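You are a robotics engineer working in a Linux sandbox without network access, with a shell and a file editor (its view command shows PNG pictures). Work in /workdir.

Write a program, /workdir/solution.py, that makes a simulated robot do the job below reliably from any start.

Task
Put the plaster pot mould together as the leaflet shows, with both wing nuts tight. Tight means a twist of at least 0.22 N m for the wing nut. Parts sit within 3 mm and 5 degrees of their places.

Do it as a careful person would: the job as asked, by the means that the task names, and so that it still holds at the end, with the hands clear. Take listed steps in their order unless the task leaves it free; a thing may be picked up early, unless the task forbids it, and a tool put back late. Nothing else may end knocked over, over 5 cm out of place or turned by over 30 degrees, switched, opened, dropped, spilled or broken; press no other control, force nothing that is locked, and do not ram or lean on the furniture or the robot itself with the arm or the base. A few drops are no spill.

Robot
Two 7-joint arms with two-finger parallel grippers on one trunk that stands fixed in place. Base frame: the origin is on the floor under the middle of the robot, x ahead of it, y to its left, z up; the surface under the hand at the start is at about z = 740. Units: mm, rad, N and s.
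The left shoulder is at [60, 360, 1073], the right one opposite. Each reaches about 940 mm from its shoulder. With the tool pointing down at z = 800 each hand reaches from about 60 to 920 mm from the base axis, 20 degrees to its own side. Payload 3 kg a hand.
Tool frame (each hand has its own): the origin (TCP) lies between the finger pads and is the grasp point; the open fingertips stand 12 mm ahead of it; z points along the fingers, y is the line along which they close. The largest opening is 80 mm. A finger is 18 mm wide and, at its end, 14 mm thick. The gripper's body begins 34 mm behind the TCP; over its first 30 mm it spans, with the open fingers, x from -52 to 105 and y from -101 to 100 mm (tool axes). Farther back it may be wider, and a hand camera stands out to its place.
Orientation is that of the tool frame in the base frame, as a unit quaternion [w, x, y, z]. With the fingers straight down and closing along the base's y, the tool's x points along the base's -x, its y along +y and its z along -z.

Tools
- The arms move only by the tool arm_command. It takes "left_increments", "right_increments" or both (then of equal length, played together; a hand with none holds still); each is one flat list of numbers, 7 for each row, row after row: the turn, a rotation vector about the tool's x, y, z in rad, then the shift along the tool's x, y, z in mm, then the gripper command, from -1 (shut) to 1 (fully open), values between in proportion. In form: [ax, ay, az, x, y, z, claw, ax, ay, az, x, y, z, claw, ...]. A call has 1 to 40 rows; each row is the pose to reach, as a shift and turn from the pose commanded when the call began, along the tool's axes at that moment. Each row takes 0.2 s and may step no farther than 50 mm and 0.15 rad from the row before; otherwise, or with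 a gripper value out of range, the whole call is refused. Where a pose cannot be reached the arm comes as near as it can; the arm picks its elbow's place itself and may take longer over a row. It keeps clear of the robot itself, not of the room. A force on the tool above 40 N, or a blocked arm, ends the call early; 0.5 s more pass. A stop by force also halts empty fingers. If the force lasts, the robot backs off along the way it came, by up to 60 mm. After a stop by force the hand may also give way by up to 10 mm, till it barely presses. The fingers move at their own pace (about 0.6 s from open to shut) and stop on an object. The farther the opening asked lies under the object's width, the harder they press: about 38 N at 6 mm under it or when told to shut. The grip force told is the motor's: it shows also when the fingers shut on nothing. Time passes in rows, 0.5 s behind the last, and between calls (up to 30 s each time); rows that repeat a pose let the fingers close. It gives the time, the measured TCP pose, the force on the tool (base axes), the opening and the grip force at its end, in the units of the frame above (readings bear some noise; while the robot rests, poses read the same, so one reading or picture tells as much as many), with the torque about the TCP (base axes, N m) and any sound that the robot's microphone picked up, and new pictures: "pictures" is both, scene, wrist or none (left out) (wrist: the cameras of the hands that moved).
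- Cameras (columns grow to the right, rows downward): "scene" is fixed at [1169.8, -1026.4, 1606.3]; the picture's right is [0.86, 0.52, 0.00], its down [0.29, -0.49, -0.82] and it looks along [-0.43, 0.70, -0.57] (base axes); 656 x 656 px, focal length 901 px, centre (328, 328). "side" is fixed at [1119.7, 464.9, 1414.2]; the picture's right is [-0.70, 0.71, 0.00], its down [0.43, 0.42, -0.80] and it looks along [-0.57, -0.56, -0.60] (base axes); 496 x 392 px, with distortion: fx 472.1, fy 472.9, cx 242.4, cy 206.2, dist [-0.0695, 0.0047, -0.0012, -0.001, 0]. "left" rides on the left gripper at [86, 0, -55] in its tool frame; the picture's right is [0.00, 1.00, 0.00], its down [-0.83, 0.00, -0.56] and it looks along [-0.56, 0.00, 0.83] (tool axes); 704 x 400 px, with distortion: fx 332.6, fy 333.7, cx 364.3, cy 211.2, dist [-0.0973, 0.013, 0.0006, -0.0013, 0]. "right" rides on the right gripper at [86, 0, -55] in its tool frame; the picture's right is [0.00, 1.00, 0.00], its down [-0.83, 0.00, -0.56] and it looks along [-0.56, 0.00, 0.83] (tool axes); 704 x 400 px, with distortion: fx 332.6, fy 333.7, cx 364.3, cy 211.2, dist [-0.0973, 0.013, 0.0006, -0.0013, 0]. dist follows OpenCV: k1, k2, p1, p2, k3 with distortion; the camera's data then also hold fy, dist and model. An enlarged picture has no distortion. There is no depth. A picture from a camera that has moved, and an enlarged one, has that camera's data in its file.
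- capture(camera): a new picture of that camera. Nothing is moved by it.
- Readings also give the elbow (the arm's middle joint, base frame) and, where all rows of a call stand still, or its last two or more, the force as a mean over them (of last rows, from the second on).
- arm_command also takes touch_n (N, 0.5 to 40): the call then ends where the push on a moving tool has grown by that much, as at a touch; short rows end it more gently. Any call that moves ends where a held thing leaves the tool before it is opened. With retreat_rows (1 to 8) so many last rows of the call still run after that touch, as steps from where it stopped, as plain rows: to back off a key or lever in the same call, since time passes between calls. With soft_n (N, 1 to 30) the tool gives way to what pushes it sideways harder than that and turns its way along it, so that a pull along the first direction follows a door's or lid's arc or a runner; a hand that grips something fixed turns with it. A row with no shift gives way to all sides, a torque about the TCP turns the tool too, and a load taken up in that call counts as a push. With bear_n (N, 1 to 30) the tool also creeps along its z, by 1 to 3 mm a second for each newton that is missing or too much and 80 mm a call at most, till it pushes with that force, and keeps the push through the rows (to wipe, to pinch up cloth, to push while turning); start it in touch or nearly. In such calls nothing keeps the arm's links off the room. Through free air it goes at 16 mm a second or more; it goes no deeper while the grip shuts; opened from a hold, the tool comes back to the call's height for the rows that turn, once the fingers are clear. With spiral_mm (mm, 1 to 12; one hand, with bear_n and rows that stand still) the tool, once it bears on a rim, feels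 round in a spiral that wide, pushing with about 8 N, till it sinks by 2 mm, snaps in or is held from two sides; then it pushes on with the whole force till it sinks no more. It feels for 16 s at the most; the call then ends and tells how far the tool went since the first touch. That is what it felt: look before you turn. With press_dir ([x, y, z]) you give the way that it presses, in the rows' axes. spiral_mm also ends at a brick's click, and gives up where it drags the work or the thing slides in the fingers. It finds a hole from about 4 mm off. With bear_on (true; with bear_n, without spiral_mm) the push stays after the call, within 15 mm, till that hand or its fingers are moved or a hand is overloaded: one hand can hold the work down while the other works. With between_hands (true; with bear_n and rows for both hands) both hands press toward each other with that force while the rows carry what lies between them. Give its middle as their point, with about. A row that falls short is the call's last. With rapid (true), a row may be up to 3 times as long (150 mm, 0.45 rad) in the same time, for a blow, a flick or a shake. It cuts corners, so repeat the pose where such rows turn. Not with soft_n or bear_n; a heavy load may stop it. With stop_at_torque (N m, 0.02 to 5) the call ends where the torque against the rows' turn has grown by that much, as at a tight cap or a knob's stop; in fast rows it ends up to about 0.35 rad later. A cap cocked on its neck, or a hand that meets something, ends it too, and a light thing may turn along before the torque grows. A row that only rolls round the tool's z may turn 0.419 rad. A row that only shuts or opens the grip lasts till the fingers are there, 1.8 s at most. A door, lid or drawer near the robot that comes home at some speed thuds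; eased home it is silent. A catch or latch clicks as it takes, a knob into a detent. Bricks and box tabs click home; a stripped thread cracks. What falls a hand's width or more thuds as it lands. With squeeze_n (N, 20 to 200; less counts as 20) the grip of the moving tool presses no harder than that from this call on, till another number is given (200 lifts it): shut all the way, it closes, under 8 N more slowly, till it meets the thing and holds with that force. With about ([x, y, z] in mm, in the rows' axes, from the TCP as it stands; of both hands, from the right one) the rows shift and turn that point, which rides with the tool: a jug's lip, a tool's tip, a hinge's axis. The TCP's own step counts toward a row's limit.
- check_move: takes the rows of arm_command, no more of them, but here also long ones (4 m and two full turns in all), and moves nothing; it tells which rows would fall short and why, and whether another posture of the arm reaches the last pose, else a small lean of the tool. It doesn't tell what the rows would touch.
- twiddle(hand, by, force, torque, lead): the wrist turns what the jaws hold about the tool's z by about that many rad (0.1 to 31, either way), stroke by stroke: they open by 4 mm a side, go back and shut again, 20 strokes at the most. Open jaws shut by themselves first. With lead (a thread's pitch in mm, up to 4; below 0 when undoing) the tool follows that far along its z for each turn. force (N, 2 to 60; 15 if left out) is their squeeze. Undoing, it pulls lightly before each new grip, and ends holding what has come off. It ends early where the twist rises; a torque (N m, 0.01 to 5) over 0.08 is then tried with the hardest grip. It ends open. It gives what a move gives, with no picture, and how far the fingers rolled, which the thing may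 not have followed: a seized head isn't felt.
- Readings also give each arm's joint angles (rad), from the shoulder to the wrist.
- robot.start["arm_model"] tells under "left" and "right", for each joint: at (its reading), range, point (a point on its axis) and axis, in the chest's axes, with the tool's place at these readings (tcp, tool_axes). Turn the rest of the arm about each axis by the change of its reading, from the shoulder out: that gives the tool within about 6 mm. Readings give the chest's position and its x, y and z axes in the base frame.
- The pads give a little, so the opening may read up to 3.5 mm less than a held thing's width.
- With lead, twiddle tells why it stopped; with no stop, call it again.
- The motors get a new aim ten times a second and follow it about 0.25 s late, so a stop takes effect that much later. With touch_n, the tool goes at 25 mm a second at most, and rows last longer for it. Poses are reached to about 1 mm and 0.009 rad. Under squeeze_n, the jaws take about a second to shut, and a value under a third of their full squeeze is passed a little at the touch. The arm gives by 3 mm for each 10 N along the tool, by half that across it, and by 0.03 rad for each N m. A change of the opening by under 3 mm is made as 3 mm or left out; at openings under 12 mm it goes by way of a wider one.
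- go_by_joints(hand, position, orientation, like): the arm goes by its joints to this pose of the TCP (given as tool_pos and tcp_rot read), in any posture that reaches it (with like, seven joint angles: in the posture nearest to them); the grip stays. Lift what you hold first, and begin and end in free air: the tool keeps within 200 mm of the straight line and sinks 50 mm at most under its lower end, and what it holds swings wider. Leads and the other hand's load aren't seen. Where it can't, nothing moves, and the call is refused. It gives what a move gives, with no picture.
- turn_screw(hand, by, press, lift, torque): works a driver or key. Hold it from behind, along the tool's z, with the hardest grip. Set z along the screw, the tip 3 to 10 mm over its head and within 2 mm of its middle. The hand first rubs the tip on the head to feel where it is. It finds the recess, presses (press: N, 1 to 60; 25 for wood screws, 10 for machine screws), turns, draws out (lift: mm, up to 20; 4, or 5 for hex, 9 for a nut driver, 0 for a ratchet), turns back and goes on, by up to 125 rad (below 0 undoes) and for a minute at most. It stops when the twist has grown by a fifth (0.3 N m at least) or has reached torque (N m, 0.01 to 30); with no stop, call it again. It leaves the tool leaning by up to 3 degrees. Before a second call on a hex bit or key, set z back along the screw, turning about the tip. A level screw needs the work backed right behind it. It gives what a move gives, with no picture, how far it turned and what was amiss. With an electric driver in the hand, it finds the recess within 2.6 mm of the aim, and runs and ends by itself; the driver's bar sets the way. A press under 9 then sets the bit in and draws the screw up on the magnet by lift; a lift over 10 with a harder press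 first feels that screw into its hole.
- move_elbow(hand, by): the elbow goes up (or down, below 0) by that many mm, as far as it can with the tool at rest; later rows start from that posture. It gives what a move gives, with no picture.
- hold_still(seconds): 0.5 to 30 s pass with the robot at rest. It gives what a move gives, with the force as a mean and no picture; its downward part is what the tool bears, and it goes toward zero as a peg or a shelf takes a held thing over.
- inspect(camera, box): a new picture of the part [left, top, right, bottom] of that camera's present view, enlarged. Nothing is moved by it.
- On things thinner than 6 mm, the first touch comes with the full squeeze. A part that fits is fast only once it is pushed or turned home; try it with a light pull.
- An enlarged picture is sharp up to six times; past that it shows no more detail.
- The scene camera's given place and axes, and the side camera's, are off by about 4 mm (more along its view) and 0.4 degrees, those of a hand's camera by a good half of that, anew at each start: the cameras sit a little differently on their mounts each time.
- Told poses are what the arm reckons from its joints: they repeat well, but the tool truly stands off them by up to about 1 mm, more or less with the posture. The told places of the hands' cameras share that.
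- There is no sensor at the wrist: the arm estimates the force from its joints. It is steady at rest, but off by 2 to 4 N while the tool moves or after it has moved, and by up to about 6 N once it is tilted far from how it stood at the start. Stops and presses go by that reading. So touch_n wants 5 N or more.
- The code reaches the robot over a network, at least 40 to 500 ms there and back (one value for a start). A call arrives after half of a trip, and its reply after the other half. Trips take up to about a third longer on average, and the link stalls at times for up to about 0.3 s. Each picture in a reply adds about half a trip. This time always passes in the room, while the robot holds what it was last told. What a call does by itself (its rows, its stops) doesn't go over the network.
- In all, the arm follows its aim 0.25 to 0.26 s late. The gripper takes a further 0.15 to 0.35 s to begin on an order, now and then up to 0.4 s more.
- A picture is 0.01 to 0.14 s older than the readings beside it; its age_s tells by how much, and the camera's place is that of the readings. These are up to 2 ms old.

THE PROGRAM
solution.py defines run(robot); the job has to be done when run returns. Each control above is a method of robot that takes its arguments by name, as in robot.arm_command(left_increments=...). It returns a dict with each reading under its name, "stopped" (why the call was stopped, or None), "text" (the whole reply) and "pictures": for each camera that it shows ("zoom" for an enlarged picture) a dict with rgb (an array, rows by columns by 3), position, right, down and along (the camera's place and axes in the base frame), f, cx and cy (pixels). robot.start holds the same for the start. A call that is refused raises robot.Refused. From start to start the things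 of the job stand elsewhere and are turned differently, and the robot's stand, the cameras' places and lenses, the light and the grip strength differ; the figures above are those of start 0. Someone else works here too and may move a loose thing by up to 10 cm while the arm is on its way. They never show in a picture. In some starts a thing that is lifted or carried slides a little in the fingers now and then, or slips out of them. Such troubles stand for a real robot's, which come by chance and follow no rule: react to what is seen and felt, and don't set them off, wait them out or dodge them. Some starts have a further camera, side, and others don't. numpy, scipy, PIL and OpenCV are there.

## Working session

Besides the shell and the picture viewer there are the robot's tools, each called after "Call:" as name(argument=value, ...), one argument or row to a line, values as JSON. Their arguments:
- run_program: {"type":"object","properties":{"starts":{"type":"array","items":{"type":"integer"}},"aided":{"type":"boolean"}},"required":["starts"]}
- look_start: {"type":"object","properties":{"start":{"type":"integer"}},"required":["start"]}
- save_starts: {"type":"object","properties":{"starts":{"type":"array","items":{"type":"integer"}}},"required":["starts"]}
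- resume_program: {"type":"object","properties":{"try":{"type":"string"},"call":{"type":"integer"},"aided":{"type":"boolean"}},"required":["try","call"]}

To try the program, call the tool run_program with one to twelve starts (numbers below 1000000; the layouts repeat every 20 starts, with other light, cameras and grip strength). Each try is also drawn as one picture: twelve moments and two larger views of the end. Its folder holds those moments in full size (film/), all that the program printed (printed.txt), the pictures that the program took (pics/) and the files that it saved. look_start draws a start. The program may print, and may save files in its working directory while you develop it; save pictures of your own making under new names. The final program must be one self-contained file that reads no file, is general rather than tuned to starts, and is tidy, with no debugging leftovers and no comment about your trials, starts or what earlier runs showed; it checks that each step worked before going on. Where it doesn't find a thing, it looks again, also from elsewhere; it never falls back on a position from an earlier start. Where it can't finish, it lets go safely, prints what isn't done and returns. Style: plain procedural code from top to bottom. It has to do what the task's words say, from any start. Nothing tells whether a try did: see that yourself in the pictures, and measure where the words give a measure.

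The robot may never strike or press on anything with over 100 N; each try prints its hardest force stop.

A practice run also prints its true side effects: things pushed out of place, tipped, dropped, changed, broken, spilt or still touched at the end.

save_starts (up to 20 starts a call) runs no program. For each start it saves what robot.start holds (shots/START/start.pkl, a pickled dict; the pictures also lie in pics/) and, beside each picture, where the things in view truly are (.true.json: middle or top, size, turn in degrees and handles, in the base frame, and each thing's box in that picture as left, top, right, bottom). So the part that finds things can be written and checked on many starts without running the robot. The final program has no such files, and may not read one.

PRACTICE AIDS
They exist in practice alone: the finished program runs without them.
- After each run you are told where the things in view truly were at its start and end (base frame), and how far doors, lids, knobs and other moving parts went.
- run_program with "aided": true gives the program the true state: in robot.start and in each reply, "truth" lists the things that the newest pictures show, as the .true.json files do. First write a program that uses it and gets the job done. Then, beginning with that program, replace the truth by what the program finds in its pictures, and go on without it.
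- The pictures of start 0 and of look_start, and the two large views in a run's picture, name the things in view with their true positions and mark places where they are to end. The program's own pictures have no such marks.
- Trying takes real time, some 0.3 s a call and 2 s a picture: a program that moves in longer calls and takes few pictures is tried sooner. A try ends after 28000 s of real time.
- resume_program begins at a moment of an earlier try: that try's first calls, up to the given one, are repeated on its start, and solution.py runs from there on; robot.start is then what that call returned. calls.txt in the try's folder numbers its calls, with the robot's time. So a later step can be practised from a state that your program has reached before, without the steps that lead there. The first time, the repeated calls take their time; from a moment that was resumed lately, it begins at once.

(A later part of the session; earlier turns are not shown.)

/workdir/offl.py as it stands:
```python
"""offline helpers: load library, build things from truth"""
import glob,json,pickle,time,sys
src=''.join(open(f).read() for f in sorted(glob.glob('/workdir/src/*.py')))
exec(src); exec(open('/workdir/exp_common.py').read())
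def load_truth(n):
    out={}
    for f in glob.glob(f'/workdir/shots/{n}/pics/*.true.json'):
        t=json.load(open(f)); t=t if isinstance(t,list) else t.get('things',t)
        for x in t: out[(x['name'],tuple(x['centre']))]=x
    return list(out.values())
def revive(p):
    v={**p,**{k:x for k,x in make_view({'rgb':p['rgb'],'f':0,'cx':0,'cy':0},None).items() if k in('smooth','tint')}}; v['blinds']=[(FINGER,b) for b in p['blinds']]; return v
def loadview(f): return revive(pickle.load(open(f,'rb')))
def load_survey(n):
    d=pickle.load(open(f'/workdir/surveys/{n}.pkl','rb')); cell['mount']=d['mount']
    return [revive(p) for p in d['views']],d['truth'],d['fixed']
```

```bash
cd /workdir; cat src/50_moves.py src/55_survey.py; cat exp_common.py
```

```text
# ---------------------------------------------------------------- moving and looking

PARKED = {hand: shift([470, HANDED[hand] * 500, 1090]) @ DOWN for hand in HANDS}
SEEN = 0.3
LOOSE, STANDING = (5, 5, 3, 0.15, 0.15, 0.15), (8, 8, 0.7, 0.003, 0.003, 0.1)


def make_way(hand):
    """Parks the other hand, if that is the one at work."""
    if cell["busy"] not in (hand, None):
        travel(cell["busy"], PARKED[cell["busy"]], 80)
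        cell["busy"] = None


def raise_elbow(hand):
    """Brings the elbow back up if the arm has let it swing out."""
    drop = postures_for(hand, tool_pose(hand)[None])["elbow"][0, 2] - cell["readings"][hand + "_elbow"][2]
    if drop > 20:
        note("elbow", hand=hand, drop=drop, q=np.array(cell["readings"][hand + "_joint angles"]))
        call("move_elbow", hand=hand, by=float(drop))
        cell["aim"][hand] = tool_pose(hand)
        note("raised", hand=hand, q=np.array(cell["readings"][hand + "_joint angles"]), s=cell["readings"]["stopped"])


def travel(hand, goal, opening=None):
    """Takes a hand and its load to a pose, over everything on the table; the fingers open only once they are clear."""
    make_way(hand)
    cell["busy"] = hand
    raise_elbow(hand)
    before = cell["opening"][hand]
    opening = before if opening is None else opening
    load = carry(cell["grasp"], MODELS[cell["load"]["kind"]]["skin"]) if cell["load"] else None
    rise, onward = route(hand, aim_of(hand), goal, max(opening, opening_of(hand)), load, height_maps(cell["load"]))
    stopped = play(hand, rise + onward, [before] * len(rise) + [opening] * len(onward))
    if stopped:
        cell["headroom"] = min(cell["headroom"] + 12, 40)
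    if stopped or np.linalg.norm(tool_pose(hand)[:3, 3] - goal[:3, 3]) > 8:
        note("travel", hand=hand, goal=goal[:3, 3], stopped=stopped, q=np.array(cell["readings"][hand + "_joint angles"]))
        raise Setback(f"the {hand} hand didn't get where it was sent")
    raise_elbow(hand)


def viewpoints(point, distance, without=None):
    """The hand best placed to look at a point, and two poses from which its camera sees it from different sides."""
    maps, all_maps = height_maps(without), height_maps()
    turns = np.array([turn(Z * yaw) @ DOWN @ turn(Y * pitch)
                      for yaw in np.arange(12) * np.pi / 6 for pitch in (-0.1, 0.2, 0.5)])
    pairs = []
    for hand in HANDS:
        cameras = turns @ cell["mount"][hand]
        sights = cameras[:, :3, 2]
        tools = turns.copy()
        tools[:, :3, 3] = point - cameras[:, :3, 3] - sights * distance
        lifts = lifts_for(hand, tools, 80, None, all_maps)
        tools[:, 2, 3] += lifts
        rays = point - sights[:, None] * np.linspace(30, distance, 60)[:, None]
        costs = effort_of(hand, tools) + lifts / 8 + 6 * (gaps_under(rays, maps, (4,))[0] < 0) + (hand != cell["busy"])
        apart = np.arccos(np.clip(sights @ sights.T, -1, 1))
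        rolls = rolls_for(hand, tools)
        both = costs[:, None] + costs + 12 * (0.75 - apart).clip(0) + 0.5 * np.abs(rolls[:, None] - rolls)
        first, second = np.unravel_index(both.argmin(), both.shape)
        pairs.append((both.min(), hand, [tools[first], tools[second]]))
    cost, hand, tools = min(pairs, key=lambda pair: pair[0])
    return hand, tools if np.isfinite(cost) else []


def middle_of(thing):
    return carry(thing["pose"], MODELS[thing["kind"]]["centre"])


def outline_of(thing):
    return carry(thing["pose"], MODELS[thing["kind"]]["corners"])


def neighbours_of(thing, things=None):
    """The models and poses of the things that may hide parts of this one."""
    return [(MODELS[other["kind"]], shift(-3 * Z * ("board" in other["kind"])) @ other["pose"])
            for other in (cell["things"] if things is None else things)
            if other is not thing and np.linalg.norm(middle_of(other) - middle_of(thing))
            < MODELS[other["kind"]]["radius"] + MODELS[thing["kind"]]["radius"] + 50]


def views_of(thing):
    """Two close views of a thing from different sides."""
    hand, tools = viewpoints(middle_of(thing), 150 + 1.3 * MODELS[thing["kind"]]["radius"], thing)
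    views = []
    for tool in tools:
        travel(hand, tool, 80)
        views.append(take_view(hand, outline_of(thing), margin=14))
    return [view for view in views if view]


def put_at(thing, pose):
    """Notes a thing's pose; if it belongs to the mould, the rest of the mould goes with it."""
    thing["pose"] = pose
    if "place" in thing:
        for member in cell["things"]:
            if "place" in member:
                member["pose"] = pose @ inverse(thing["place"]) @ member["place"]


def refit(thing, views, reach, spread, guesses=()):
    """Fits a thing to the views, from where it is thought to be and from the guesses. Tells whether they show it."""
    views = [view for view in views if view]
    fits = [fit(MODELS[thing["kind"]], pose, views, reach, neighbours_of(thing), spread)
            for pose in (thing["pose"], *guesses)]
    pose, quality = max(fits, key=lambda result: result[1] + 0.03 * (result is fits[0]))
    before = thing["pose"]
    if quality > SEEN:
        put_at(thing, pose)
    note("refit", thing, views, q=quality, by=pose[:3, 3] - before[:3, 3], all=np.array([f[1] for f in fits]))
    return quality > SEEN


def refit_mould(views, reach=3.5, moves=()):
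    """Fits the base and what sits on it to the views, also as if it had made these moves. Tells whether they show it."""
    base, views = cell["base"], [view for view in views if view]
    members = [thing for thing in cell["things"] if "place" in thing and thing["kind"] not in ("pin", "nut")]
    if len(members) not in cell["moulds"]:
        cell["moulds"][len(members)] = joined([(MODELS[thing["kind"]], thing["place"]) for thing in members])
    others = neighbours_of(base, [thing for thing in cell["things"] if not any(thing is member for member in members)])
    level = shift([*base["pose"][:2, 3], TABLE]) @ turn(Z * yaw_of(base["pose"]))
    fits = [fit(cell["moulds"][len(members)], move @ level, views, reach, others, (1.5, 1.5, 0.7, 0.003, 0.003, 0.012))
            for move in (np.eye(4), *moves)]
    pose, quality = max(fits, key=lambda result: result[1] + 0.03 * (result is fits[0]))
    note("mould", dict(base, pose=pose, model=cell["moulds"][len(members)], others=others), views, q=quality, by=pose[:3, 3] - base["pose"][:3, 3])
    if quality > SEEN:
        put_at(base, pose)
    return quality > SEEN


# ---------------------------------------------------------------- finding things

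SURVEY_ROWS = ((490, 0.44), (660, 0.35), (720, -0.05))
TILE = box((-0.72, 0.72), (-0.57, 0.24), (1,)) * 400
CREDIBLE, CLEARLY = 0.7, {"pin": 0.38, "nut": 0.45}


def survey_poses(hand, sideways):
    """Tool poses high above the hand's half of the table, in the order of a round trip."""
    return [shift([x, HANDED[hand] * y, 1060]) @ DOWN @ turn(Y * pitch)
            for y, rows in zip(sideways, (SURVEY_ROWS, SURVEY_ROWS[::-1])) for x, pitch in rows]


def tiles_from(hand, sideways):
    """Wide views of strips of the table that lie so far to the hand's side."""
    views = []
    for tool in survey_poses(hand, sideways):
        travel(hand, tool, 80)
        views.append(take_view(hand, carry(tool_pose(hand) @ cell["mount"][hand], TILE), margin=0))
    return views


def survey():
    """Calibrates the hand cameras and maps everything on the table."""
    views = []
    for hand in HANDS:
        for tool in survey_poses(hand, (420, 140))[1:]:
            travel(hand, tool, 80)
            if calibrate_camera(hand):
                break
        tiles = tiles_from(hand, (420, 140))
        cell["tint"][hand] = table_tint(tiles)
        views += tiles
    cell["clutter"][:] = TABLE
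    for kinds in (("rail board", "block board", "base", "plate", "leaflet", "foot", "side", "side"),
                  ("pin", "pin", "nut", "nut")):
        for kind in kinds:
            merit, pose = search(kind, views, cell["things"], tries=8 if kind in PLACES else 4)[0]
            if kind not in PLACES:
                pose[2, 3] = TABLE
            if kind in PLACES or kind == "base" or merit > CREDIBLE:
                cell["things"].append({"kind": kind, "pose": pose})
            note("survey", cell["things"][-1], merit=merit)
        map_clutter(views)
    cell["base"] = things_of("base")[0]
    cell["base"]["place"] = np.eye(4)


def things_of(kind):
    return [thing for thing in cell["things"] if thing["kind"] == kind]


def apart_from(thing):
    """The things that neither are this one nor go with it."""
    return [other for other in cell["things"] if other is not thing and not ("place" in thing and "place" in other)]


def jostled(model, poses, views, others):
    """The best fit from many turns of these poses, for a part that rests in none of the usual ways."""
    chance = np.random.default_rng(0)
    fits = [(pose, support(model, pose, views, others)) for pose in poses]
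    for angle in (0.5, 0.5, 0.4, 0.4, 0.3, 0.3, 0.2, 0.2):
        fits = sorted(fits, key=lambda result: -result[1])[:4]
        if fits[0][1] > 0.5:
            break
        fits += [fit(model, turn_about(carry(pose, model["centre"]), chance.normal(0, angle, 3)) @ pose, views, 4, others,
                     (5, 5, 5, 0.3, 0.3, 0.3)) for pose, _ in fits for _ in range(8)]
    return max(fits, key=lambda result: result[1])[0]


def borne_out(thing, pose, views):
    """Whether each of the views by itself clearly shows a thing in about this pose."""
    shown = min(fit(MODELS[thing["kind"]], pose, [view], 1.5, neighbours_of(thing), (1, 1, 1, 0.02, 0.02, 0.02))[1] for view in views)
    note("close", dict(thing, pose=pose), views, shown=shown)
    return shown > CLEARLY.get(thing["kind"], 0.55)


def look_closely(thing):
    """Measures a thing's pose from two sides. Tells whether it is there."""
    kind, model, views = thing["kind"], MODELS[thing["kind"]], views_of(thing)
    if len(views) < 2:
        return False
    if kind == "base":
        pose = max((fit(model, shift([x, y, 0]) @ thing["pose"], views, 8, neighbours_of(thing), STANDING)
                    for x in (0, -9, 9) for y in (0, -9, 9)), key=lambda result: result[1])[0]
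        if not borne_out(thing, pose, views):
            return False
    else:
        poses = [pose for _, pose in search(kind, views, apart_from(thing), middle_of(thing)[:2], (16, 16), tries=6)]
        pose = poses[0]
        if not borne_out(thing, pose, views):
            pose = jostled(model, poses, views, neighbours_of(thing))
            if not borne_out(thing, pose, views):
                return False
        gap = gaps_under(carry(pose, model["skin"]), {0: heights_of(apart_from(thing))}, (0,))[0]
        pose = shift(-Z * gap * (abs(gap) < 2.5)) @ pose
    put_at(thing, pose)
    return True


def lookouts(thing):
    """Sets of wide views, first of the strip where a thing last was, then twice of the whole table."""
    y = np.clip(middle_of(thing)[1], -450, 450)
    yield tiles_from(HANDS[int(y < 0)], (abs(y),)), (660, y), (380, 200)
    for sideways in ((420, 140), (290, 20)):
        yield [view for hand in HANDS for view in tiles_from(hand, sideways)], (660, 0), (380, 620)


def locate(thing):
    """Measures where a thing is; if it isn't where it was, looks for it from elsewhere."""
    before = thing["pose"]
    if look_closely(thing):
        return
    for views, around, within in lookouts(thing):
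        tried = []
        for merit, pose in search(thing["kind"], views, apart_from(thing), around, within):
            note("candidate", dict(thing, pose=pose), merit=merit)
            if merit > 0.8 * CREDIBLE and len(tried) < 3 and all(np.linalg.norm(pose[:3, 3] - place) > 25 for place in tried):
                tried.append(pose[:3, 3])
                put_at(thing, min(spins_of(pose, SPINS[thing["kind"]]), key=lambda spin: angle_between(spin, before)))
                if look_closely(thing):
                    return
    raise Unfinished(f"the {thing['kind']} is nowhere to be seen")


import pickle,time
np.set_printoptions(precision=2,suppress=True,linewidth=150)
NAMES={'mould base':'base','plaster foot piece':'foot','drain pin':'pin','plaster side piece':'side','pouring plate':'plate','wing nut':'nut'}
def xinit(robot):
    cell.update(robot=robot,readings=dict(robot.start),opening={h:80 for h in HANDS})
    cell['mount']={h:told_mount(h) for h in HANDS}; cell['truth0']=robot.start.get('truth')
def xtruth(kind):
    out=[]
    for t in cell['truth0']:
        if NAMES.get(t['name'])==kind:
            out.append(shift(t['centre'])@turn(Z*np.radians(t['yaw']))@shift(-MODELS[kind]['centre']))
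    return out
def lookpose(hand,p,dist,R):
    c=R@cell['mount'][hand]; return shift(np.array(p)-c[:3,3]-c[:3,2]*dist)@R
def xsave(name,view,items=()):
    im=view['rgb'].copy()
    for m,T in items:
        for p in edges_in_view(m,T,view,[o for o in items if o[1] is not T],most=1500)[1]: cv2.circle(im,(int(round(p[0]*16)),int(round(p[1]*16))),8,(255,0,0),-1,cv2.LINE_AA,4)
    cv2.imwrite(name+'.png',im[...,::-1])
    pickle.dump({k:v for k,v in view.items() if k!='smooth'},open(name+'.pkl','wb'))
def xlook(hand,kind,T,name,reach=4,others=(),**kw):
    m=MODELS[kind]; v=take_view(hand,carry(T,m['corners']),margin=8)
    T2,q=fit(m,T,[v],reach,others,**kw); xsave(name,v,[(m,T2)]); print(name,'q %.2f'%q,T2[:3,3],'lean %.1f'%np.degrees(lean_of(T2)),'yaw %.1f'%np.degrees(np.arctan2(T2[1,0],T2[0,0]))); return T2
def st(hand,msg=''):
    r=cell['readings']; print(msg,'p',np.array(r[hand+'_tool_pos']),'F',force_on(hand),'Tz',r[hand+'_wrist_torque'][2],'gap',opening_of(hand),'gf',r[hand+'_grip_force'],r['stopped'] or '', {k:v for k,v in r.items() if 'sound' in k or 'heard' in k})
def xthings(truth):
    things=[]; cell['clutter']=np.full(MAP_SIZE,TABLE,np.float32)
    for t in truth:
        k=NAMES.get(t['name']) or {'leaflet':'leaflet'}.get(t['name'])
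        if t['name']=='ware board': k='block board' if t['size'][0]<210 else 'rail board'
        if t['name']=='tea towel':
            i,j=(np.array(t['centre'][:2])-MAP_CORNER).astype(int); cell['clutter'][i-100:i+100,j-80:j+80]=798
        if k:
            R=turn(Z*np.radians(t['yaw']))@turn(X*np.radians(t['tilt'] if t['tilt']>20 else 0))
            things.append({'kind':k,'pose':shift(t['centre'])@R@shift(-MODELS[k]['centre'])})
    cell['things']=things; cell.setdefault('grips',{})
def xdesc(m):
    a,b=m['start']@m['grip'],m['end']@m['grip']; L=lambda T:np.degrees(np.arccos(np.clip(-T[2,2],-1,1)))*np.sign(T[2,0]+1e-9)
    return '%s w%.0f g%s pitch %.0f>%.0f roll %.1f>%.1f %s %s lean %.0f'%(m['hand'][0],m['width'],m['grip'][:3,3].round(),L(a),L(b),*rolls_for(m['hand'],[a,b]),'FINAL' if m['final'] else 'stop',m['end'][:3,3].round(),np.degrees(lean_of(m['end'])))
def note(what,thing=None,views=(),**kw):
    n=cell['n']=cell.get('n',0)+1; s='%d t%.0f %s'%(n,cell['readings'].get('t',0),what)
    if thing:
        T=thing['pose']; s+=' %s %s yaw %.1f lean %.1f'%(thing['kind'],T[:3,3],np.degrees(np.arctan2(T[1,0],T[0,0])),np.degrees(lean_of(T)))
        for k,v in enumerate(views):
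            if v: xsave('n%03d_%d_%s'%(n,k,thing['kind']),v,[(thing.get('model') or MODELS[thing['kind']],T)],thing['others'] if 'others' in thing else neighbours_of(thing))
    h=kw.pop('hand',None)
    if h: r=cell['readings']; s+=' p %s F %s Tz %.2f gap %.1f'%(np.array(r[h+'_tool_pos']),force_on(h),r[h+'_wrist_torque'][2],opening_of(h))
    s=' '.join(' '.join([s,*['%s %s'%(k,np.round(v,2) if isinstance(v,(float,np.floating,np.ndarray)) else v) for k,v in kw.items()]]).split()); open('log.txt','a').write(s+'\n')
def xsave(name,view,items=(),others=()):
    im=view['rgb'].copy()
    for m,T in items:
        for p in edges_in_view(m,T,view,others,most=1500)[1]: cv2.circle(im,(int(round(p[0]*16)),int(round(p[1]*16))),8,(255,0,0),-1,cv2.LINE_AA,4)
    cv2.imwrite(name+'.jpg',im[...,::-1])
    pickle.dump({**{k:v for k,v in view.items() if k not in('smooth','blinds','tint')},'blinds':[b[1] for b in view['blinds']],'pose':items[0][1] if items else None},open(name+'.pkl','wb'))
def xresume(robot):
    pics={h:robot.capture(camera=h) for h in (*HANDS,'scene')}
    robot.start.update(robot.hold_still(seconds=0.5)); robot.start['pictures']={h:pics[h]['pictures'][h] for h in HANDS}
    xinit(robot); seen={}
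    for p in pics.values():
        for t in p.get('truth',[]): seen[(t['name'],tuple(t['centre']))]=t
    xthings(list(seen.values())); cell.update(load=None,busy=None)
def xupdate(th):
    c=[t for t in call('capture',camera='scene')['truth'] if NAMES.get(t['name'])==th['kind']]
    t=min(c,key=lambda t:np.linalg.norm(t['centre']-middle_of(th)))
    th['pose']=shift(t['centre'])@turn(Z*np.radians(t['yaw']))@shift(-MODELS[th['kind']]['centre'])

_call=call
def call(control,**a):
    cell['calls']=cell.get('calls',0)+1
    r=_call(control,**a); R=cell['readings']
    if control=='inspect' and 'base' in cell: xwatch(r.get('truth') or [])
    if control not in('inspect','capture'):
        h=a.get('hand') or ('left' if 'left_increments' in a else 'right' if 'right_increments' in a else cell['busy'] or 'left')
        open('trace.txt','a').write('%d t%.1f %s %s n%d %s p%s q%s F%s T%s gap%.1f %s %s\n'%(cell['calls'],R['t'],control,h,len(a.get(h+'_increments',()))//7,{k:v for k,v in a.items() if 'incr' not in k and k!='hand'} or '',np.array(R[h+'_tool_pos']),np.array(R[h+'_joint angles']),force_on(h),np.array(R[h+'_wrist_torque']),opening_of(h),(r['stopped'] or '')[:150],{k:v for k,v in r.items() if 'sound' in k or 'heard' in k} or ''))
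    return r
_within=within_reach
def within_reach(hand,tools):
    ok=_within(hand,tools); cell['calls']+=1
    if not ok: note('unreachable %s %s'%(hand,tools[-1][:3,3]))
    return ok
_print=print
def print(*a,**k):
    _print(*a,**k)
    if 'robot' in cell: open('log.txt','a').write('>>> '+' '.join(map(str,a))+'\n')
def checkpoint(step,args):
    if cell['load']: return
    r=cell['robot'].hold_still(seconds=0.5) if 0 else None
    st={k:v for k,v in cell.items() if k not in('robot','readings','moulds','grips','clutter','things','base','watch')}
    st['things']=[{k:v for k,v in t.items() if k not in('mapped','cells','tops')} for t in cell['things']]; st['clutter']=cell['clutter'].astype(np.float16)
    st['lens']={h:{k:v for k,v in cell['robot'].start['pictures'][h].items()} for h in HANDS}
    note('checkpoint %s'%step.__name__,calls=cell['calls']); pickle.dump(st,open('state%03d.pkl'%cell['n'],'wb'))

def probe(hand):
    cell['probes']=cell.get('probes',0)+1
    if cell['probes']<3: return
    tz=lambda: cell['readings'][hand+'_wrist_torque'][2]; y0=yaw_of(tool_pose(hand)@DOWN); tr=[(0,tz())]
    for k in range(8):
        t=tool_pose(hand)@turn(Z*.012); play(hand,[t]*4); tr.append((y0-yaw_of(tool_pose(hand)@DOWN),tz()))
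        if tz()-tr[0][1]>.45: break
    note('probe '+' '.join('%.3f:%.2f'%x for x in tr))

def xwatch(truth):
    b=[t for t in truth if t['name']=='mould base']; seen=cell.setdefault('watch',{})
    B=cell['base']['pose']
    for t in truth:
        k=NAMES.get(t['name'])
        if not k: continue
        p=carry(inverse(B),t['centre'])
        if abs(p[0])<110 and abs(p[1])<40:
            key=k+('' if k in('base','foot','plate') else '%+d'%np.sign(p[1 if k=='side' else 0])); v=(*t['centre'],t['tilt'])
            if key not in seen or np.abs(np.subtract(v,seen[key])).max()>(1.5 if k!='nut' else 5):
                seen[key]=v; open('log.txt','a').write('   TRUE t%.0f %s %s rel %s\n'%(cell['readings']['t'],key,v,p.round(1)))
def xload(robot,f):
    st=pickle.load(open(f,'rb')); lens=st.pop('lens'); cell.update(st); cell.update(robot=robot,readings=dict(robot.start),grips={},moulds={},clutter=st['clutter'].astype(np.float32)); cell['base']=things_of('base')[0]
    robot.start['pictures']=lens; cell['readings'].update(robot.hold_still(seconds=.5))
```

```bash
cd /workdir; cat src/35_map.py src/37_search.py
```

```text
# ---------------------------------------------------------------- the map of heights

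TABLE = 740.0
MAP_CORNER, MAP_SIZE = np.array([150, -900]), np.array([1000, 1800])
MARGINS = (1, 2, 4, 7, 12)


def tops_of(thing):
    """The map's cells, a millimetre each, that a thing covers, and the height of its top in each."""
    if thing.get("mapped") is not thing["pose"]:
        model, back = MODELS[thing["kind"]], inverse(thing["pose"])
        corners = carry(thing["pose"], model["corners"])[:, :2] - MAP_CORNER
        low, high = (np.clip(ends, 0, MAP_SIZE).astype(int) for ends in (corners.min(0), corners.max(0) + 2))
        cells = np.mgrid[low[0]:high[0], low[1]:high[1]].reshape(2, -1).T
        above = carry(back, np.column_stack([cells + MAP_CORNER, np.full(len(cells), 1100.0)]))
        enter, leave = spans_of(model, above, -back[:3, 2])
        depth = np.where(leave > enter, enter, 1e3)[:, :model["solids"]].min(1)
        for cut in range(enter.shape[1] - 1, model["solids"] - 1, -1):
            depth = np.where((enter[:, cut] < depth + 0.1) & (leave[:, cut] > depth), leave[:, cut], depth)
        depth[depth > np.where(leave > enter, leave, 0)[:, :model["solids"]].max(1) - 0.1] = 1e3
        thing.update(mapped=thing["pose"], cells=tuple(cells.T), tops=1100.0 - depth)
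    return thing["cells"], thing["tops"]


def heights_of(things):
    """The height in each cell of the table with these things and the clutter on it."""
    heights = cell["clutter"].copy()
    for thing in things:
        cells, tops = tops_of(thing)
        heights[cells] = np.maximum(heights[cells], tops)
    return heights


def height_maps(without=None):
    """For each margin the height of the highest thing within that margin of each cell."""
    heights = heights_of([thing for thing in cell["things"] if thing is not without])
    maps = {0: heights}
    for margin in range(1, MARGINS[-1] + 1):
        heights = cv2.dilate(heights, cv2.getStructuringElement((cv2.MORPH_RECT, cv2.MORPH_CROSS)[margin % 2], (3, 3)))
        if margin in MARGINS:
            maps[margin] = heights
    return maps


def cells_under(points):
    return tuple((points[..., k] - np.float32(MAP_CORNER[k] - 0.5)).astype(np.int32).clip(0, MAP_SIZE[k] - 1) for k in range(2))


def gaps_under(points, maps, margins):
    """For each margin and each set of points: how high the set is above the map at the least."""
    rows, columns = cells_under(points)
    index = rows * int(MAP_SIZE[1]) + columns
    return np.array([(points[..., 2] - maps[margin].ravel()[index]).min(-1) for margin in margins])


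def spread_over(poses, points):
    """The points as each of many poses carries them."""
    poses = poses.astype(np.float32)
    return points.astype(np.float32) @ poses[:, :3, :3].transpose(0, 2, 1) + poses[:, None, :3, 3]


def finger_points(tools, openings):
    one = FINGER["skin"]
    apart = (tools[:, :3, 1] * np.reshape(openings, (-1, 1)) / 2).astype(np.float32)[:, None]
    return np.hstack([spread_over(tools, one) + apart, spread_over(tools, one * [-1, -1, 1]) - apart])


# ---------------------------------------------------------------- what the arms can do

SHOULDERS = {"left": np.array([60.0, 360, 1073]), "right": np.array([60.0, -360, 1073])}
HANDED = {"left": 1, "right": -1}
UPPER_ARM, FOREARM, CRANK, ROLL_MIDDLE = 327.0, 393.0, 0.21, -0.785
ARM_RING = lathe([(62, 0), (44, -44), (1, -62)], sides=8)


def across(vectors, axes):
    """The directions of vectors once their share along the axes is taken out."""
    return unit(vectors - axes * (vectors * axes).sum(-1, keepdims=True))


def postures_for(hand, tools):
    """About how the arm stands at each tool pose with its elbow up.

    Gives where the wrist and the elbow are, how far the arm is stretched, how far the tool is bent in from the forearm,
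    how far the last joint is from the middle of its range, and how much a sideways lean of the tool adds to that.
    """
    along = tools[:, :3, 2]
    behind = tools[:, :3, 3] - 207 * along
    outward = unit((behind - SHOULDERS[hand]) * [1, 1, 0])
    wrists = behind - 88 * across(outward, along)
    stretch = np.linalg.norm(SHOULDERS[hand] - wrists, axis=1)
    toward = unit(SHOULDERS[hand] - wrists)
    rise = np.arccos(np.clip((stretch ** 2 + FOREARM ** 2 - UPPER_ARM ** 2) / (2 * stretch * FOREARM), -1, 1))
    elbows = wrists + FOREARM * (toward * np.cos(rise)[:, None] + across(Z, toward) * np.sin(rise)[:, None])
    bend = np.arccos(toward[:, 2]) - rise - CRANK - np.arctan2((along * outward).sum(1), -along[:, 2])
    yaws = yaw_of(tools @ DOWN) - np.arctan2(outward[:, 1], outward[:, 0])
    return {"wrist": wrists, "elbow": elbows, "stretch": stretch, "bend": bend,
            "roll": wrapped(HANDED[hand] * yaws - ROLL_MIDDLE),
            "twist": 0.8 * HANDED[hand] * np.arctan2(np.cross(outward, along)[:, 2], bend.clip(0) + 0.1)}


def arm_points(hand, tools):
    """Points on the underside of the wrist and the forearm."""
    arm = postures_for(hand, tools)
    middles = np.linspace(arm["wrist"], arm["elbow"], 12, axis=1)
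    return (middles[:, :, None] + ARM_RING).reshape(len(tools), -1, 3).astype(np.float32)


def rolls_for(hand, tools):
    return postures_for(hand, np.array(tools))["roll"]


def effort_of(hand, tools):
    """How awkward each tool pose is for the arm; infinite where it is out of reach."""
    effort, steep = np.full(len(tools), np.inf), tools[:, 2, 2] < -np.cos(1.2)
    arm, lean = postures_for(hand, tools[steep]), np.arccos(np.minimum(-tools[steep, 2, 2], 1))
    stretch, bend, roll = arm["stretch"], arm["bend"], np.abs(arm["roll"] + arm["twist"])
    strains = [lean / 0.6, (lean - 0.85) / 0.15, (stretch - 640) / 40, (roll - 1.5) / 0.7, -bend / 0.15, arm["twist"] ** 2]
    possible = (stretch < 708) & (stretch > 280) & (roll < 2.6) & (np.abs(arm["roll"]) < 2.6) & (bend > -0.35)
    effort[steep] = np.where(possible, stretch / 700 + np.square(np.clip(strains, 0, None)).sum(0), np.inf)
    return effort


def crowding_of(hand, tools, widths, maps, slack=4.5):
    """How near the hand comes to other things at each tool pose and above it; infinite where it would touch."""
    crowding = np.zeros(len(tools))
    for first in range(0, len(tools), 200):
        some = slice(first, first + 200)
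        fingers = np.hstack([finger_points(tools[some], widths[some] + 2 * gap) for gap in (0.5, slack)])
        body = np.hstack([spread_over(tools[some], HAND["skin"]), arm_points(hand, tools[some])])
        tight = np.vstack([gaps_under(fingers, maps, (1, 2, 4)) < np.array([[0.8], [1.2], [1.6]]),
                           gaps_under(body, maps, (4, 7, 12)) < np.array([[4], [7], [12]])])
        crowding[some] = np.where(tight[0] | tight[3], np.inf, np.array([0, 2.0, 1.0, 0, 2.0, 1.0]) @ tight)
    return crowding


def sweep(hand, start, goal, step=35.0, turn_step=0.13):
    """Poses from start to goal in a straight line, turning the way round that the wrist allows."""
    ends = np.array([start, goal])
    reach = ends[:, :2, 3] - SHOULDERS[hand][:2]
    roughly = np.arctan2(reach[:, 1], reach[:, 0]) + HANDED[hand] * (rolls_for(hand, ends) + ROLL_MIDDLE)
    yaws = roughly + wrapped(yaw_of(ends @ DOWN) - roughly)
    tilts = np.array([turn_onto(-Z, end[:3, 2]) for end in ends])
    turning = abs(yaws[1] - yaws[0]) + np.linalg.norm(tilts[1] - tilts[0])
    count = int(np.ceil(max(np.linalg.norm(goal[:3, 3] - start[:3, 3]) / step, turning / turn_step, 1)))
    shares = [np.array([1 - share, share]) for share in np.linspace(0, 1, count + 1)]
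    return np.array([shift(both @ ends[:, :3, 3]) @ turn(both @ tilts) @ turn(Z * (both @ yaws)) @ DOWN for both in shares])


def lifts_for(hand, tools, opening, load, maps):
    """How far each tool pose must be raised for the hand and its load to pass well over everything."""
    points = [spread_over(tools, HAND["skin"]), arm_points(hand, tools), finger_points(tools, opening)]
    if load is not None:
        points.append(spread_over(tools, load))
    return (cell["headroom"] - gaps_under(np.hstack(points), maps, (12,))[0]).clip(0)


def route(hand, start, goal, opening, load, maps):
    """Poses that go straight up from start, and poses that go on over everything and straight down to goal."""
    ends = np.array([start, goal])
    ends[:, 2, 3] += lifts_for(hand, ends, opening, load, maps)
    way = sweep(hand, *ends)
    fine = np.array([between(a, b, share) for a, b in zip(way, way[1:]) for share in (0, 0.33, 0.67)])
    lifts = lifts_for(hand, fine, opening, load, maps)
    way[:, 2, 3] = np.maximum(way[:, 2, 3], (fine[:, 2, 3] + lifts)[lifts > 0].max(initial=0))
    return straight(start, way[0]), [*way[1:], *straight(way[-1], goal), goal]


def within_reach(hand, tools):
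    """Asks the robot whether the hand can come down to each of these poses in turn."""
    make_way(hand)
    way = [aim_of(hand)]
    for tool in tools:
        over = shift(Z * 100) @ tool
        way += [*sweep(hand, way[-1], over, 200, 0.7)[1:], tool, over]
    try:
        reply = cell["robot"].check_move(**{hand + "_increments": rows_through(hand, way[1:-1], [80] * len(way))})
    except cell["robot"].Refused:
        return False
    return hand + " hand would fall short" not in reply


# ---------------------------------------------------------------- searching the pictures

# Each kind's colour against the table's, as logarithms of red/green, blue/green and green, and how much it varies.
PLASTER, BOARD = ((0.19, -0.19, 0.45), (0.08, 0.08, 0.25)), ((0.32, -0.41, 0.22), (0.06, 0.07, 0.22))
TINTS = {"table": ((0, 0, 0), (0.09, 0.09, 0.6)), "floor": ((0.3, -0.3, -1.1), (0.2, 0.2, 0.4)),
         "leaflet": ((0.2, -0.2, 0.2), (0.08, 0.08, 0.5)),
         "block board": BOARD, "rail board": BOARD, "base": ((0.42, -0.4, -0.2), (0.06, 0.08, 0.2)),
         "plate": ((-0.33, -0.48, 0.1), (0.14, 0.12, 0.4)), "foot": PLASTER, "side": PLASTER,
         "pin": ((0.35, -0.8, 0.05), (0.15, 0.18, 0.6)), "nut": ((0.14, -0.14, -0.2), (0.12, 0.13, 0.5))}
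CONTRARY = {"leaflet": {"table": 2, "floor": 2}, "block board": {"base": 1}, "rail board": {"base": 1, "plate": 1}}

# The turns from upright in which each kind can come to rest, the likeliest first.
QUARTER = np.pi / 2
RESTS = {"foot": [0 * X, X * QUARTER, Y * QUARTER], "pin": [0 * X, Y * QUARTER, Y * np.pi],
         "side": [0 * X, X * QUARTER, -X * QUARTER, Y * QUARTER, -Y * QUARTER],
         "nut": [0 * X, X * 1.69, X * 2.11, Y * 0.87, X * np.pi]}

# Further turns in which a nut is found: lying with one wing tip down, or leaning on an edge.
SLUMPS = {"nut": [rotation_of(turn(X * 1.69) @ turn(Z * k * 0.24)) for k in BOTH]
                 + [turn(Z * heading)[:3, 0] * 0.55 for heading in (0, 0.8, -0.8)]}


def table_tint(views):
    """The table's colour as one camera sees it."""
    tints = np.vstack([view["tint"][::8, ::8].reshape(-1, 3) for view in views])
    blueness = tints[:, 1] - tints[:, 0]
    return np.median(tints[blueness > np.percentile(blueness, 35)], axis=0)


def resemblance(view, kind):
    """For each pixel how like a kind's its colour is, from 0 to 1."""
    mean, spread = np.array(TINTS[kind], np.float32)
    alike = np.exp(-0.5 * np.square((view["tint"] - cell["tint"][view["hand"]] - mean) / spread).sum(2))
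    return np.maximum(alike, (view["smooth"].min(2) > 235) & (TINTS[kind] is PLASTER))


def covered(view, things, border=0):
    """The pixels at which these things are to be seen."""
    mask = np.zeros(view["size"][::-1], np.uint8)
    for thing in things:
        for solid in MODELS[thing["kind"]]["pieces"]:
            corners = pixels_of(view, carry(thing["pose"], solid)).clip(-3e4, 3e4).astype(np.int32)
            cv2.fillConvexPoly(mask, cv2.convexHull(corners), 1)
    return cv2.dilate(mask, np.ones((2 * border + 1,) * 2, np.uint8)) > 0


def traits_of(view, kind, blur, known):
    """For each pixel: the direction of the edges near it as a doubled angle, how well its colour suits the kind, and 1."""
    across, down = (cv2.Sobel(view["smooth"], cv2.CV_32F, *order, scale=1 / 8) for order in ((1, 0), (0, 1)))
    xx, yy, xy = (across ** 2).sum(2), (down ** 2).sum(2), (across * down).sum(2)
    colour = resemblance(view, kind)
    if kind == "nut":
        colour *= 2 * cv2.GaussianBlur((xx + yy) / (xx + yy + 100), (0, 0), 2)
    for other, weight in CONTRARY.get(kind, {}).items():
        colour -= weight * resemblance(view, other)
    traits = np.dstack([(xx - yy) / (xx + yy + 50), 2 * xy / (xx + yy + 50), colour.clip(-2, 1)]).astype(np.float32)
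    traits[covered(view, known, 2)] = 0, 0, -2 * (kind == "leaflet")
    sigma = blur * view["f"] / (view["camera"][2, 3] - TABLE)
    traits = cv2.GaussianBlur(traits, (0, 0), sigma) * [0.6 * sigma + 0.5, 0.6 * sigma + 0.5, 1]
    return np.dstack([traits, np.ones(colour.shape)]).astype(np.float32)


def sample(view, image, points):
    """The image's values where rows of points show, zero where they don't, and their pixels."""
    lens = np.column_stack([np.eye(3, 2) * view["f"], [*view["middle"], 1]])
    pixels = cv2.perspectiveTransform(np.ascontiguousarray(points, np.float32), lens @ inverse(view["camera"])[:3])
    return cv2.remap(image, pixels, None, cv2.INTER_NEAREST), pixels


def template_of(kind, rest):
    """Points on a resting thing: on the edges it shows from above, just ahead along them, in its colour, not in its colour."""
    pose = standing(kind, rest, [600, 0, TABLE], 0)
    above = {"camera": shift([600, 0, 3000]) @ DOWN, "f": 2260, "middle": np.full(2, 500), "size": np.full(2, 1000), "blinds": []}
    points, _, normals, lengths = edges_in_view(MODELS[kind], pose, above, most=2000)
    chosen = np.searchsorted(np.cumsum(lengths), (np.arange(64) + 0.5) * lengths.sum() / 64)
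    groups = [points[chosen], points[chosen] + np.column_stack([normals[chosen, ::-1], np.zeros(64)])]
    heights = np.full(MAP_SIZE, TABLE)
    cells, tops = tops_of({"kind": kind, "pose": pose})
    heights[cells] = np.maximum(tops, TABLE)
    apart = cv2.distanceTransform((heights == TABLE).astype(np.uint8), cv2.DIST_L2, 3)
    raised = (heights > TABLE + BOARD_TOP + 1) & ("board" in kind)
    for region in ((apart == 0) & ~raised, raised | ((apart > 7) & (apart < 9))):
        spots = np.column_stack([np.argwhere(region) + MAP_CORNER, heights[region]])
        groups.append(spots[np.random.default_rng(0).choice(len(spots), 32)])
    return carry(inverse(pose), np.vstack(groups))


def agreement(poses, template, views, traits):
    """How well the views bear out each pose of a template."""
    points = spread_over(poses, template)
    flat = np.ptp(points[0, :, 2]) < 29
    sums = np.zeros((len(poses), 128, 2), np.float32)
    for view, image in zip(views, traits):
        near = np.flatnonzero(sample(view, image, points[:, :64:8])[0][..., 3].any(1))
        if len(near):
            values, pixels = sample(view, image, points[near])
            x, y = (pixels[:, 64:128, k] - pixels[:, :64, k] for k in range(2))
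            along = (values[:, :64, 0] * (y * y - x * x) - values[:, :64, 1] * 2 * x * y) / (x * x + y * y + 1e-6)
            values[:, 64:128, 2], values[:, 64:128, 3] = along.clip(-0.2, 1), values[:, :64, 3]
            sums[near] += values[:, 64:, 2:]
    return sum(weight * part[..., 0].mean(1) / (part[..., 1].mean(1) + 0.4)
               for weight, part in zip((1, 0.7, -0.7 * flat), np.split(sums, (64, 96), axis=1)))


def likely_spots(kind, views, traits, ground, around, within, step):
    """The spots on the table, a step apart, at which the colours speak most for a thing of the kind."""
    radius = MODELS[kind]["radius"]
    spots = np.stack(np.meshgrid(*(np.arange(-far, far, step) + middle for middle, far in zip(around, within))), -1)
    levels = ground[cells_under(spots)]
    points = np.dstack([spots, levels + min(MODELS[kind]["centre"][2], 15)]).astype(np.float32)
    sums = sum(sample(view, image, points)[0] for view, image in zip(views, traits))
    free = (levels < TABLE + 120) & (cell["clutter"][cells_under(spots)] == TABLE)
    suits, edged = (ndimage.gaussian_filter(free * image / (sums[..., 3] + 0.3), 0.33 * radius / step)
                    for image in (sums[..., 2].clip(0), np.hypot(sums[..., 0], sums[..., 1])))
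    if kind in PLACES:
        suits *= (0.1 + edged) * suits / (ndimage.maximum_filter(suits, int(2 * radius / step)) + 1e-6)
    return spots.reshape(-1, 2)[np.argsort(-suits, axis=None)[:900]]


def search(kind, views, known, around=(660, 0), within=(380, 620), tries=8):
    """Poses in which the views show a thing of a kind, apart from the known things; the most credible first."""
    model, loose = MODELS[kind], kind in PLACES
    step = 2.2 + model["radius"] / 22
    ground = heights_of([thing for thing in known if thing["kind"] not in PLACES or "place" in thing])
    hiding = [thing for thing in known if not loose or thing["kind"] in (*PLACES, "leaflet")]
    if kind == "leaflet":
        views = [dict(view, smooth=np.dstack([60 * resemblance(view, "table")] * 3)) for view in views]
    traits = [traits_of(view, kind, 0.45 * step, hiding) for view in views]
    spots = likely_spots(kind, views, traits, ground, around, within, step)
    under = model["skin"][::len(model["skin"]) // 80]
    count = int(2.5 * model["radius"] / step) * 2
    poses, scores, templates = [], [], []
    for rank, rest in enumerate(RESTS.get(kind, [0 * X]) + SLUMPS.get(kind, [])):
        template, doubt = template_of(kind, rest), 0.04 * rank if rank < 5 else 0.08
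        for yaw in np.arange(count) * 2 * np.pi / count:
            batch = np.tile(standing(kind, rest, np.zeros(3), yaw), (len(spots), 1, 1))
            batch[:, :2, 3] += spots
            points = spread_over(batch, under)
            beneath = ground[cells_under(0.8 * points + 0.2 * points.mean(1, keepdims=True))]
            batch[:, 2, 3] += (beneath - points[..., 2]).max(1).clip(TABLE) if loose else TABLE
            poses.append(batch)
            scores.append(agreement(batch, template, views, traits) - doubt)
            templates += [(template, doubt)] * len(spots)
    poses, scores, found = np.vstack(poses), np.concatenate(scores), []
    middles = spread_over(poses, model["centre"][None])[:, 0]
    if kind == "leaflet":
        turned_away = (poses[:, :2, 1] * (middles[:, :2] - around)).sum(1) < 0
        scores[turned_away] = -1
    for _ in range(tries):
        best = scores.argmax()
        thing = {"kind": kind, "pose": poses[best]}
        showing = [view for view in views if inside(view, pixels_of(view, outline_of(thing))).any()]
        template, doubt = templates[best]
        pose, quality = fit(model, poses[best], showing, step, neighbours_of(thing, known), LOOSE if loose else STANDING)
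        if not loose:
            slid = np.array([pose @ shift([x, y, 0]) for x in range(-80, 81, 8) for y in range(-80, 81, 8)])
            pose, quality = fit(model, slid[agreement(slid, template, views, traits).argmax()], showing, 8,
                                neighbours_of(thing, known), STANDING)
        found.append((quality + agreement(pose[None], template, views, traits)[0] - doubt, pose))
        near = np.linalg.norm(middles - middles[best], axis=1) < 0.5 * model["radius"] + 5
        twins = np.array(spins_of(poses[best], SPINS[kind]))[:, :3, :3]
        scores[near] -= 0.04
        scores[np.flatnonzero(near)[np.einsum("nij,kij->nk", poses[near, :3, :3], twins).max(1) > 2.5]] = -1
    return sorted(found, key=lambda result: -result[0])


def map_clutter(views):
    """Marks where the views show neither the table nor a known thing as a heap to keep clear of."""
    spots = np.moveaxis(np.mgrid[:MAP_SIZE[0]:2, :MAP_SIZE[1]:2], 0, 2) + MAP_CORNER
    points = np.dstack([spots, np.full(spots.shape[:2], TABLE)]).astype(np.float32)
    warmth = np.full(spots.shape[:2], np.nan)
    for view in views:
        tint = view["tint"] - cell["tint"][view["hand"]]
        values = sample(view, np.float32(tint[..., 0] - tint[..., 1]) * ~covered(view, cell["things"], 6), points)[0]
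        warmth = np.fmin(warmth, np.where(values == 0, np.nan, values))
    labels, count = ndimage.label(ndimage.binary_opening(warmth > 0.25, np.ones((11, 11))))
    heaps = np.isin(labels, 1 + np.flatnonzero(ndimage.mean(np.nan_to_num(warmth), labels, np.arange(count) + 1) > 0.42))
    depth = ndimage.distance_transform_edt(np.kron(ndimage.binary_fill_holes(heaps), np.ones((2, 2))))
    cell["clutter"] = (TABLE + np.minimum(12 + depth, 60) * (depth > 0)).astype(np.float32)
```

```bash
cd /workdir; cat exp_t.py; cat lg.sh; cat tmp/sub.py; cat tmp/t_so3.py | head -30; ls runs | tail -15; df -h /workdir | tail -1
```

```text
def tr(tag,save=None):
    h='left'; T=tool_pose(h); v=take_view(h,carry(T,box((-30,30),(-30,30),(-10,25)))); r=cell['readings']
    if save: xsave(save,v)
    print(tag,'gap',opening_of(h),T[:3,3],force_on(h),' '.join('%s%s/%d/%d'%(NAMES[t['name']][0],tuple(int(c) for c in t['centre']),t['tilt'],t['yaw']) for t in r.get('truth') or [] if NAMES.get(t['name']) in('base','nut')))
def run(robot):
    xload(robot,sorted(__import__('glob').glob('/workdir/runs/031_start13/state15*.pkl'))[0]); h='left'; cell['busy']=h; cell['opening'][h]=0; cell['aim'][h]=tool_pose(h)
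    tr('start','a0'); set_opening(h,24); tr('open','a1')
    for k,d in enumerate((.5,.3,.3,.3,.6,.6)): play(h,rolled(aim_of(h),d,.3)); tr('turn','b%d'%k)
#!/bin/bash
# lg.sh run start
grep -v "survey\|calibrate" runs/$1_start$2/log.txt | sed 's/ all \[.*//' | cut -c1-${3:-150}
import re
def sub(f,a,b,n=1):
    s=open('src/'+f).read(); assert s.count(a)>=1,(f,a); 
    if n==1: assert s.count(a)==1,(f,a,s.count(a))
    open('src/'+f,'w').write(s.replace(a,b))
exec(open('/workdir/offl.py').read())
def setup(run,state):
    st=pickle.load(open(f'runs/{run}/state{state}.pkl','rb')); st.pop('lens'); cell.update(st); cell.update(grips={},moulds={},clutter=st['clutter'].astype(np.float32),readings={}); cell['base']=things_of('base')[0]
def shake(model,pose,views,others,rounds=(30,20,10)):
    rng=np.random.default_rng(0); best=[fit(model,pose,views,2,others,LOOSE)]
    for count,wide in zip(rounds,(0.8,0.5,0.25)):
        best=sorted(best,key=lambda r:-r[1])[:3]
        for k in range(count):
            p=best[k%len(best[:3])][0]
            best.append(fit(model,turn_about(carry(p,model['centre']),rng.normal(0,wide/1.7,3))@p,views,4,others,(5,5,5,.3,.3,.3)))
        yield max(best,key=lambda r:r[1])
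if __name__=='__main__':
  setup('026_start13','145'); os_=None
  import os; os.chdir('/workdir/tmp')
  for n in ('146','152','163'):
    views=[loadview(f) for f in sorted(glob.glob(f'/workdir/runs/026_start13/n{n}_*nut.pkl'))]
    nut=[t for t in things_of('nut') if 'place' not in t][0]; nut['pose']=views[0]['pose']
    t=time.time(); res=search('nut',views,apart_from(nut),middle_of(nut)[:2],(16,16),tries=6); print(n,'search %.1fs'%(time.time()-t),[(round(m,2),round(np.degrees(lean_of(p)))) for m,p in res])
    t=time.time()
    for p,q in shake(MODELS['nut'],res[0][1],views,neighbours_of(nut)): print('  q %.2f'%q,carry(p,MODELS['nut']['centre']),'up',p[2,:3],'%.1fs'%(time.time()-t))
    for k,v in enumerate(views): xsave(f'so{n}_{k}',v,[(MODELS['nut'],p)])
026_start7
026_start8
027_start8
028_start8
029_start8
030_start8
031_start0
031_start12
031_start13
031_start2
031_start3
031_start6
032_start3
033_start3
034_start13
/dev/vda        252G  9.9G   72G  13% /
```

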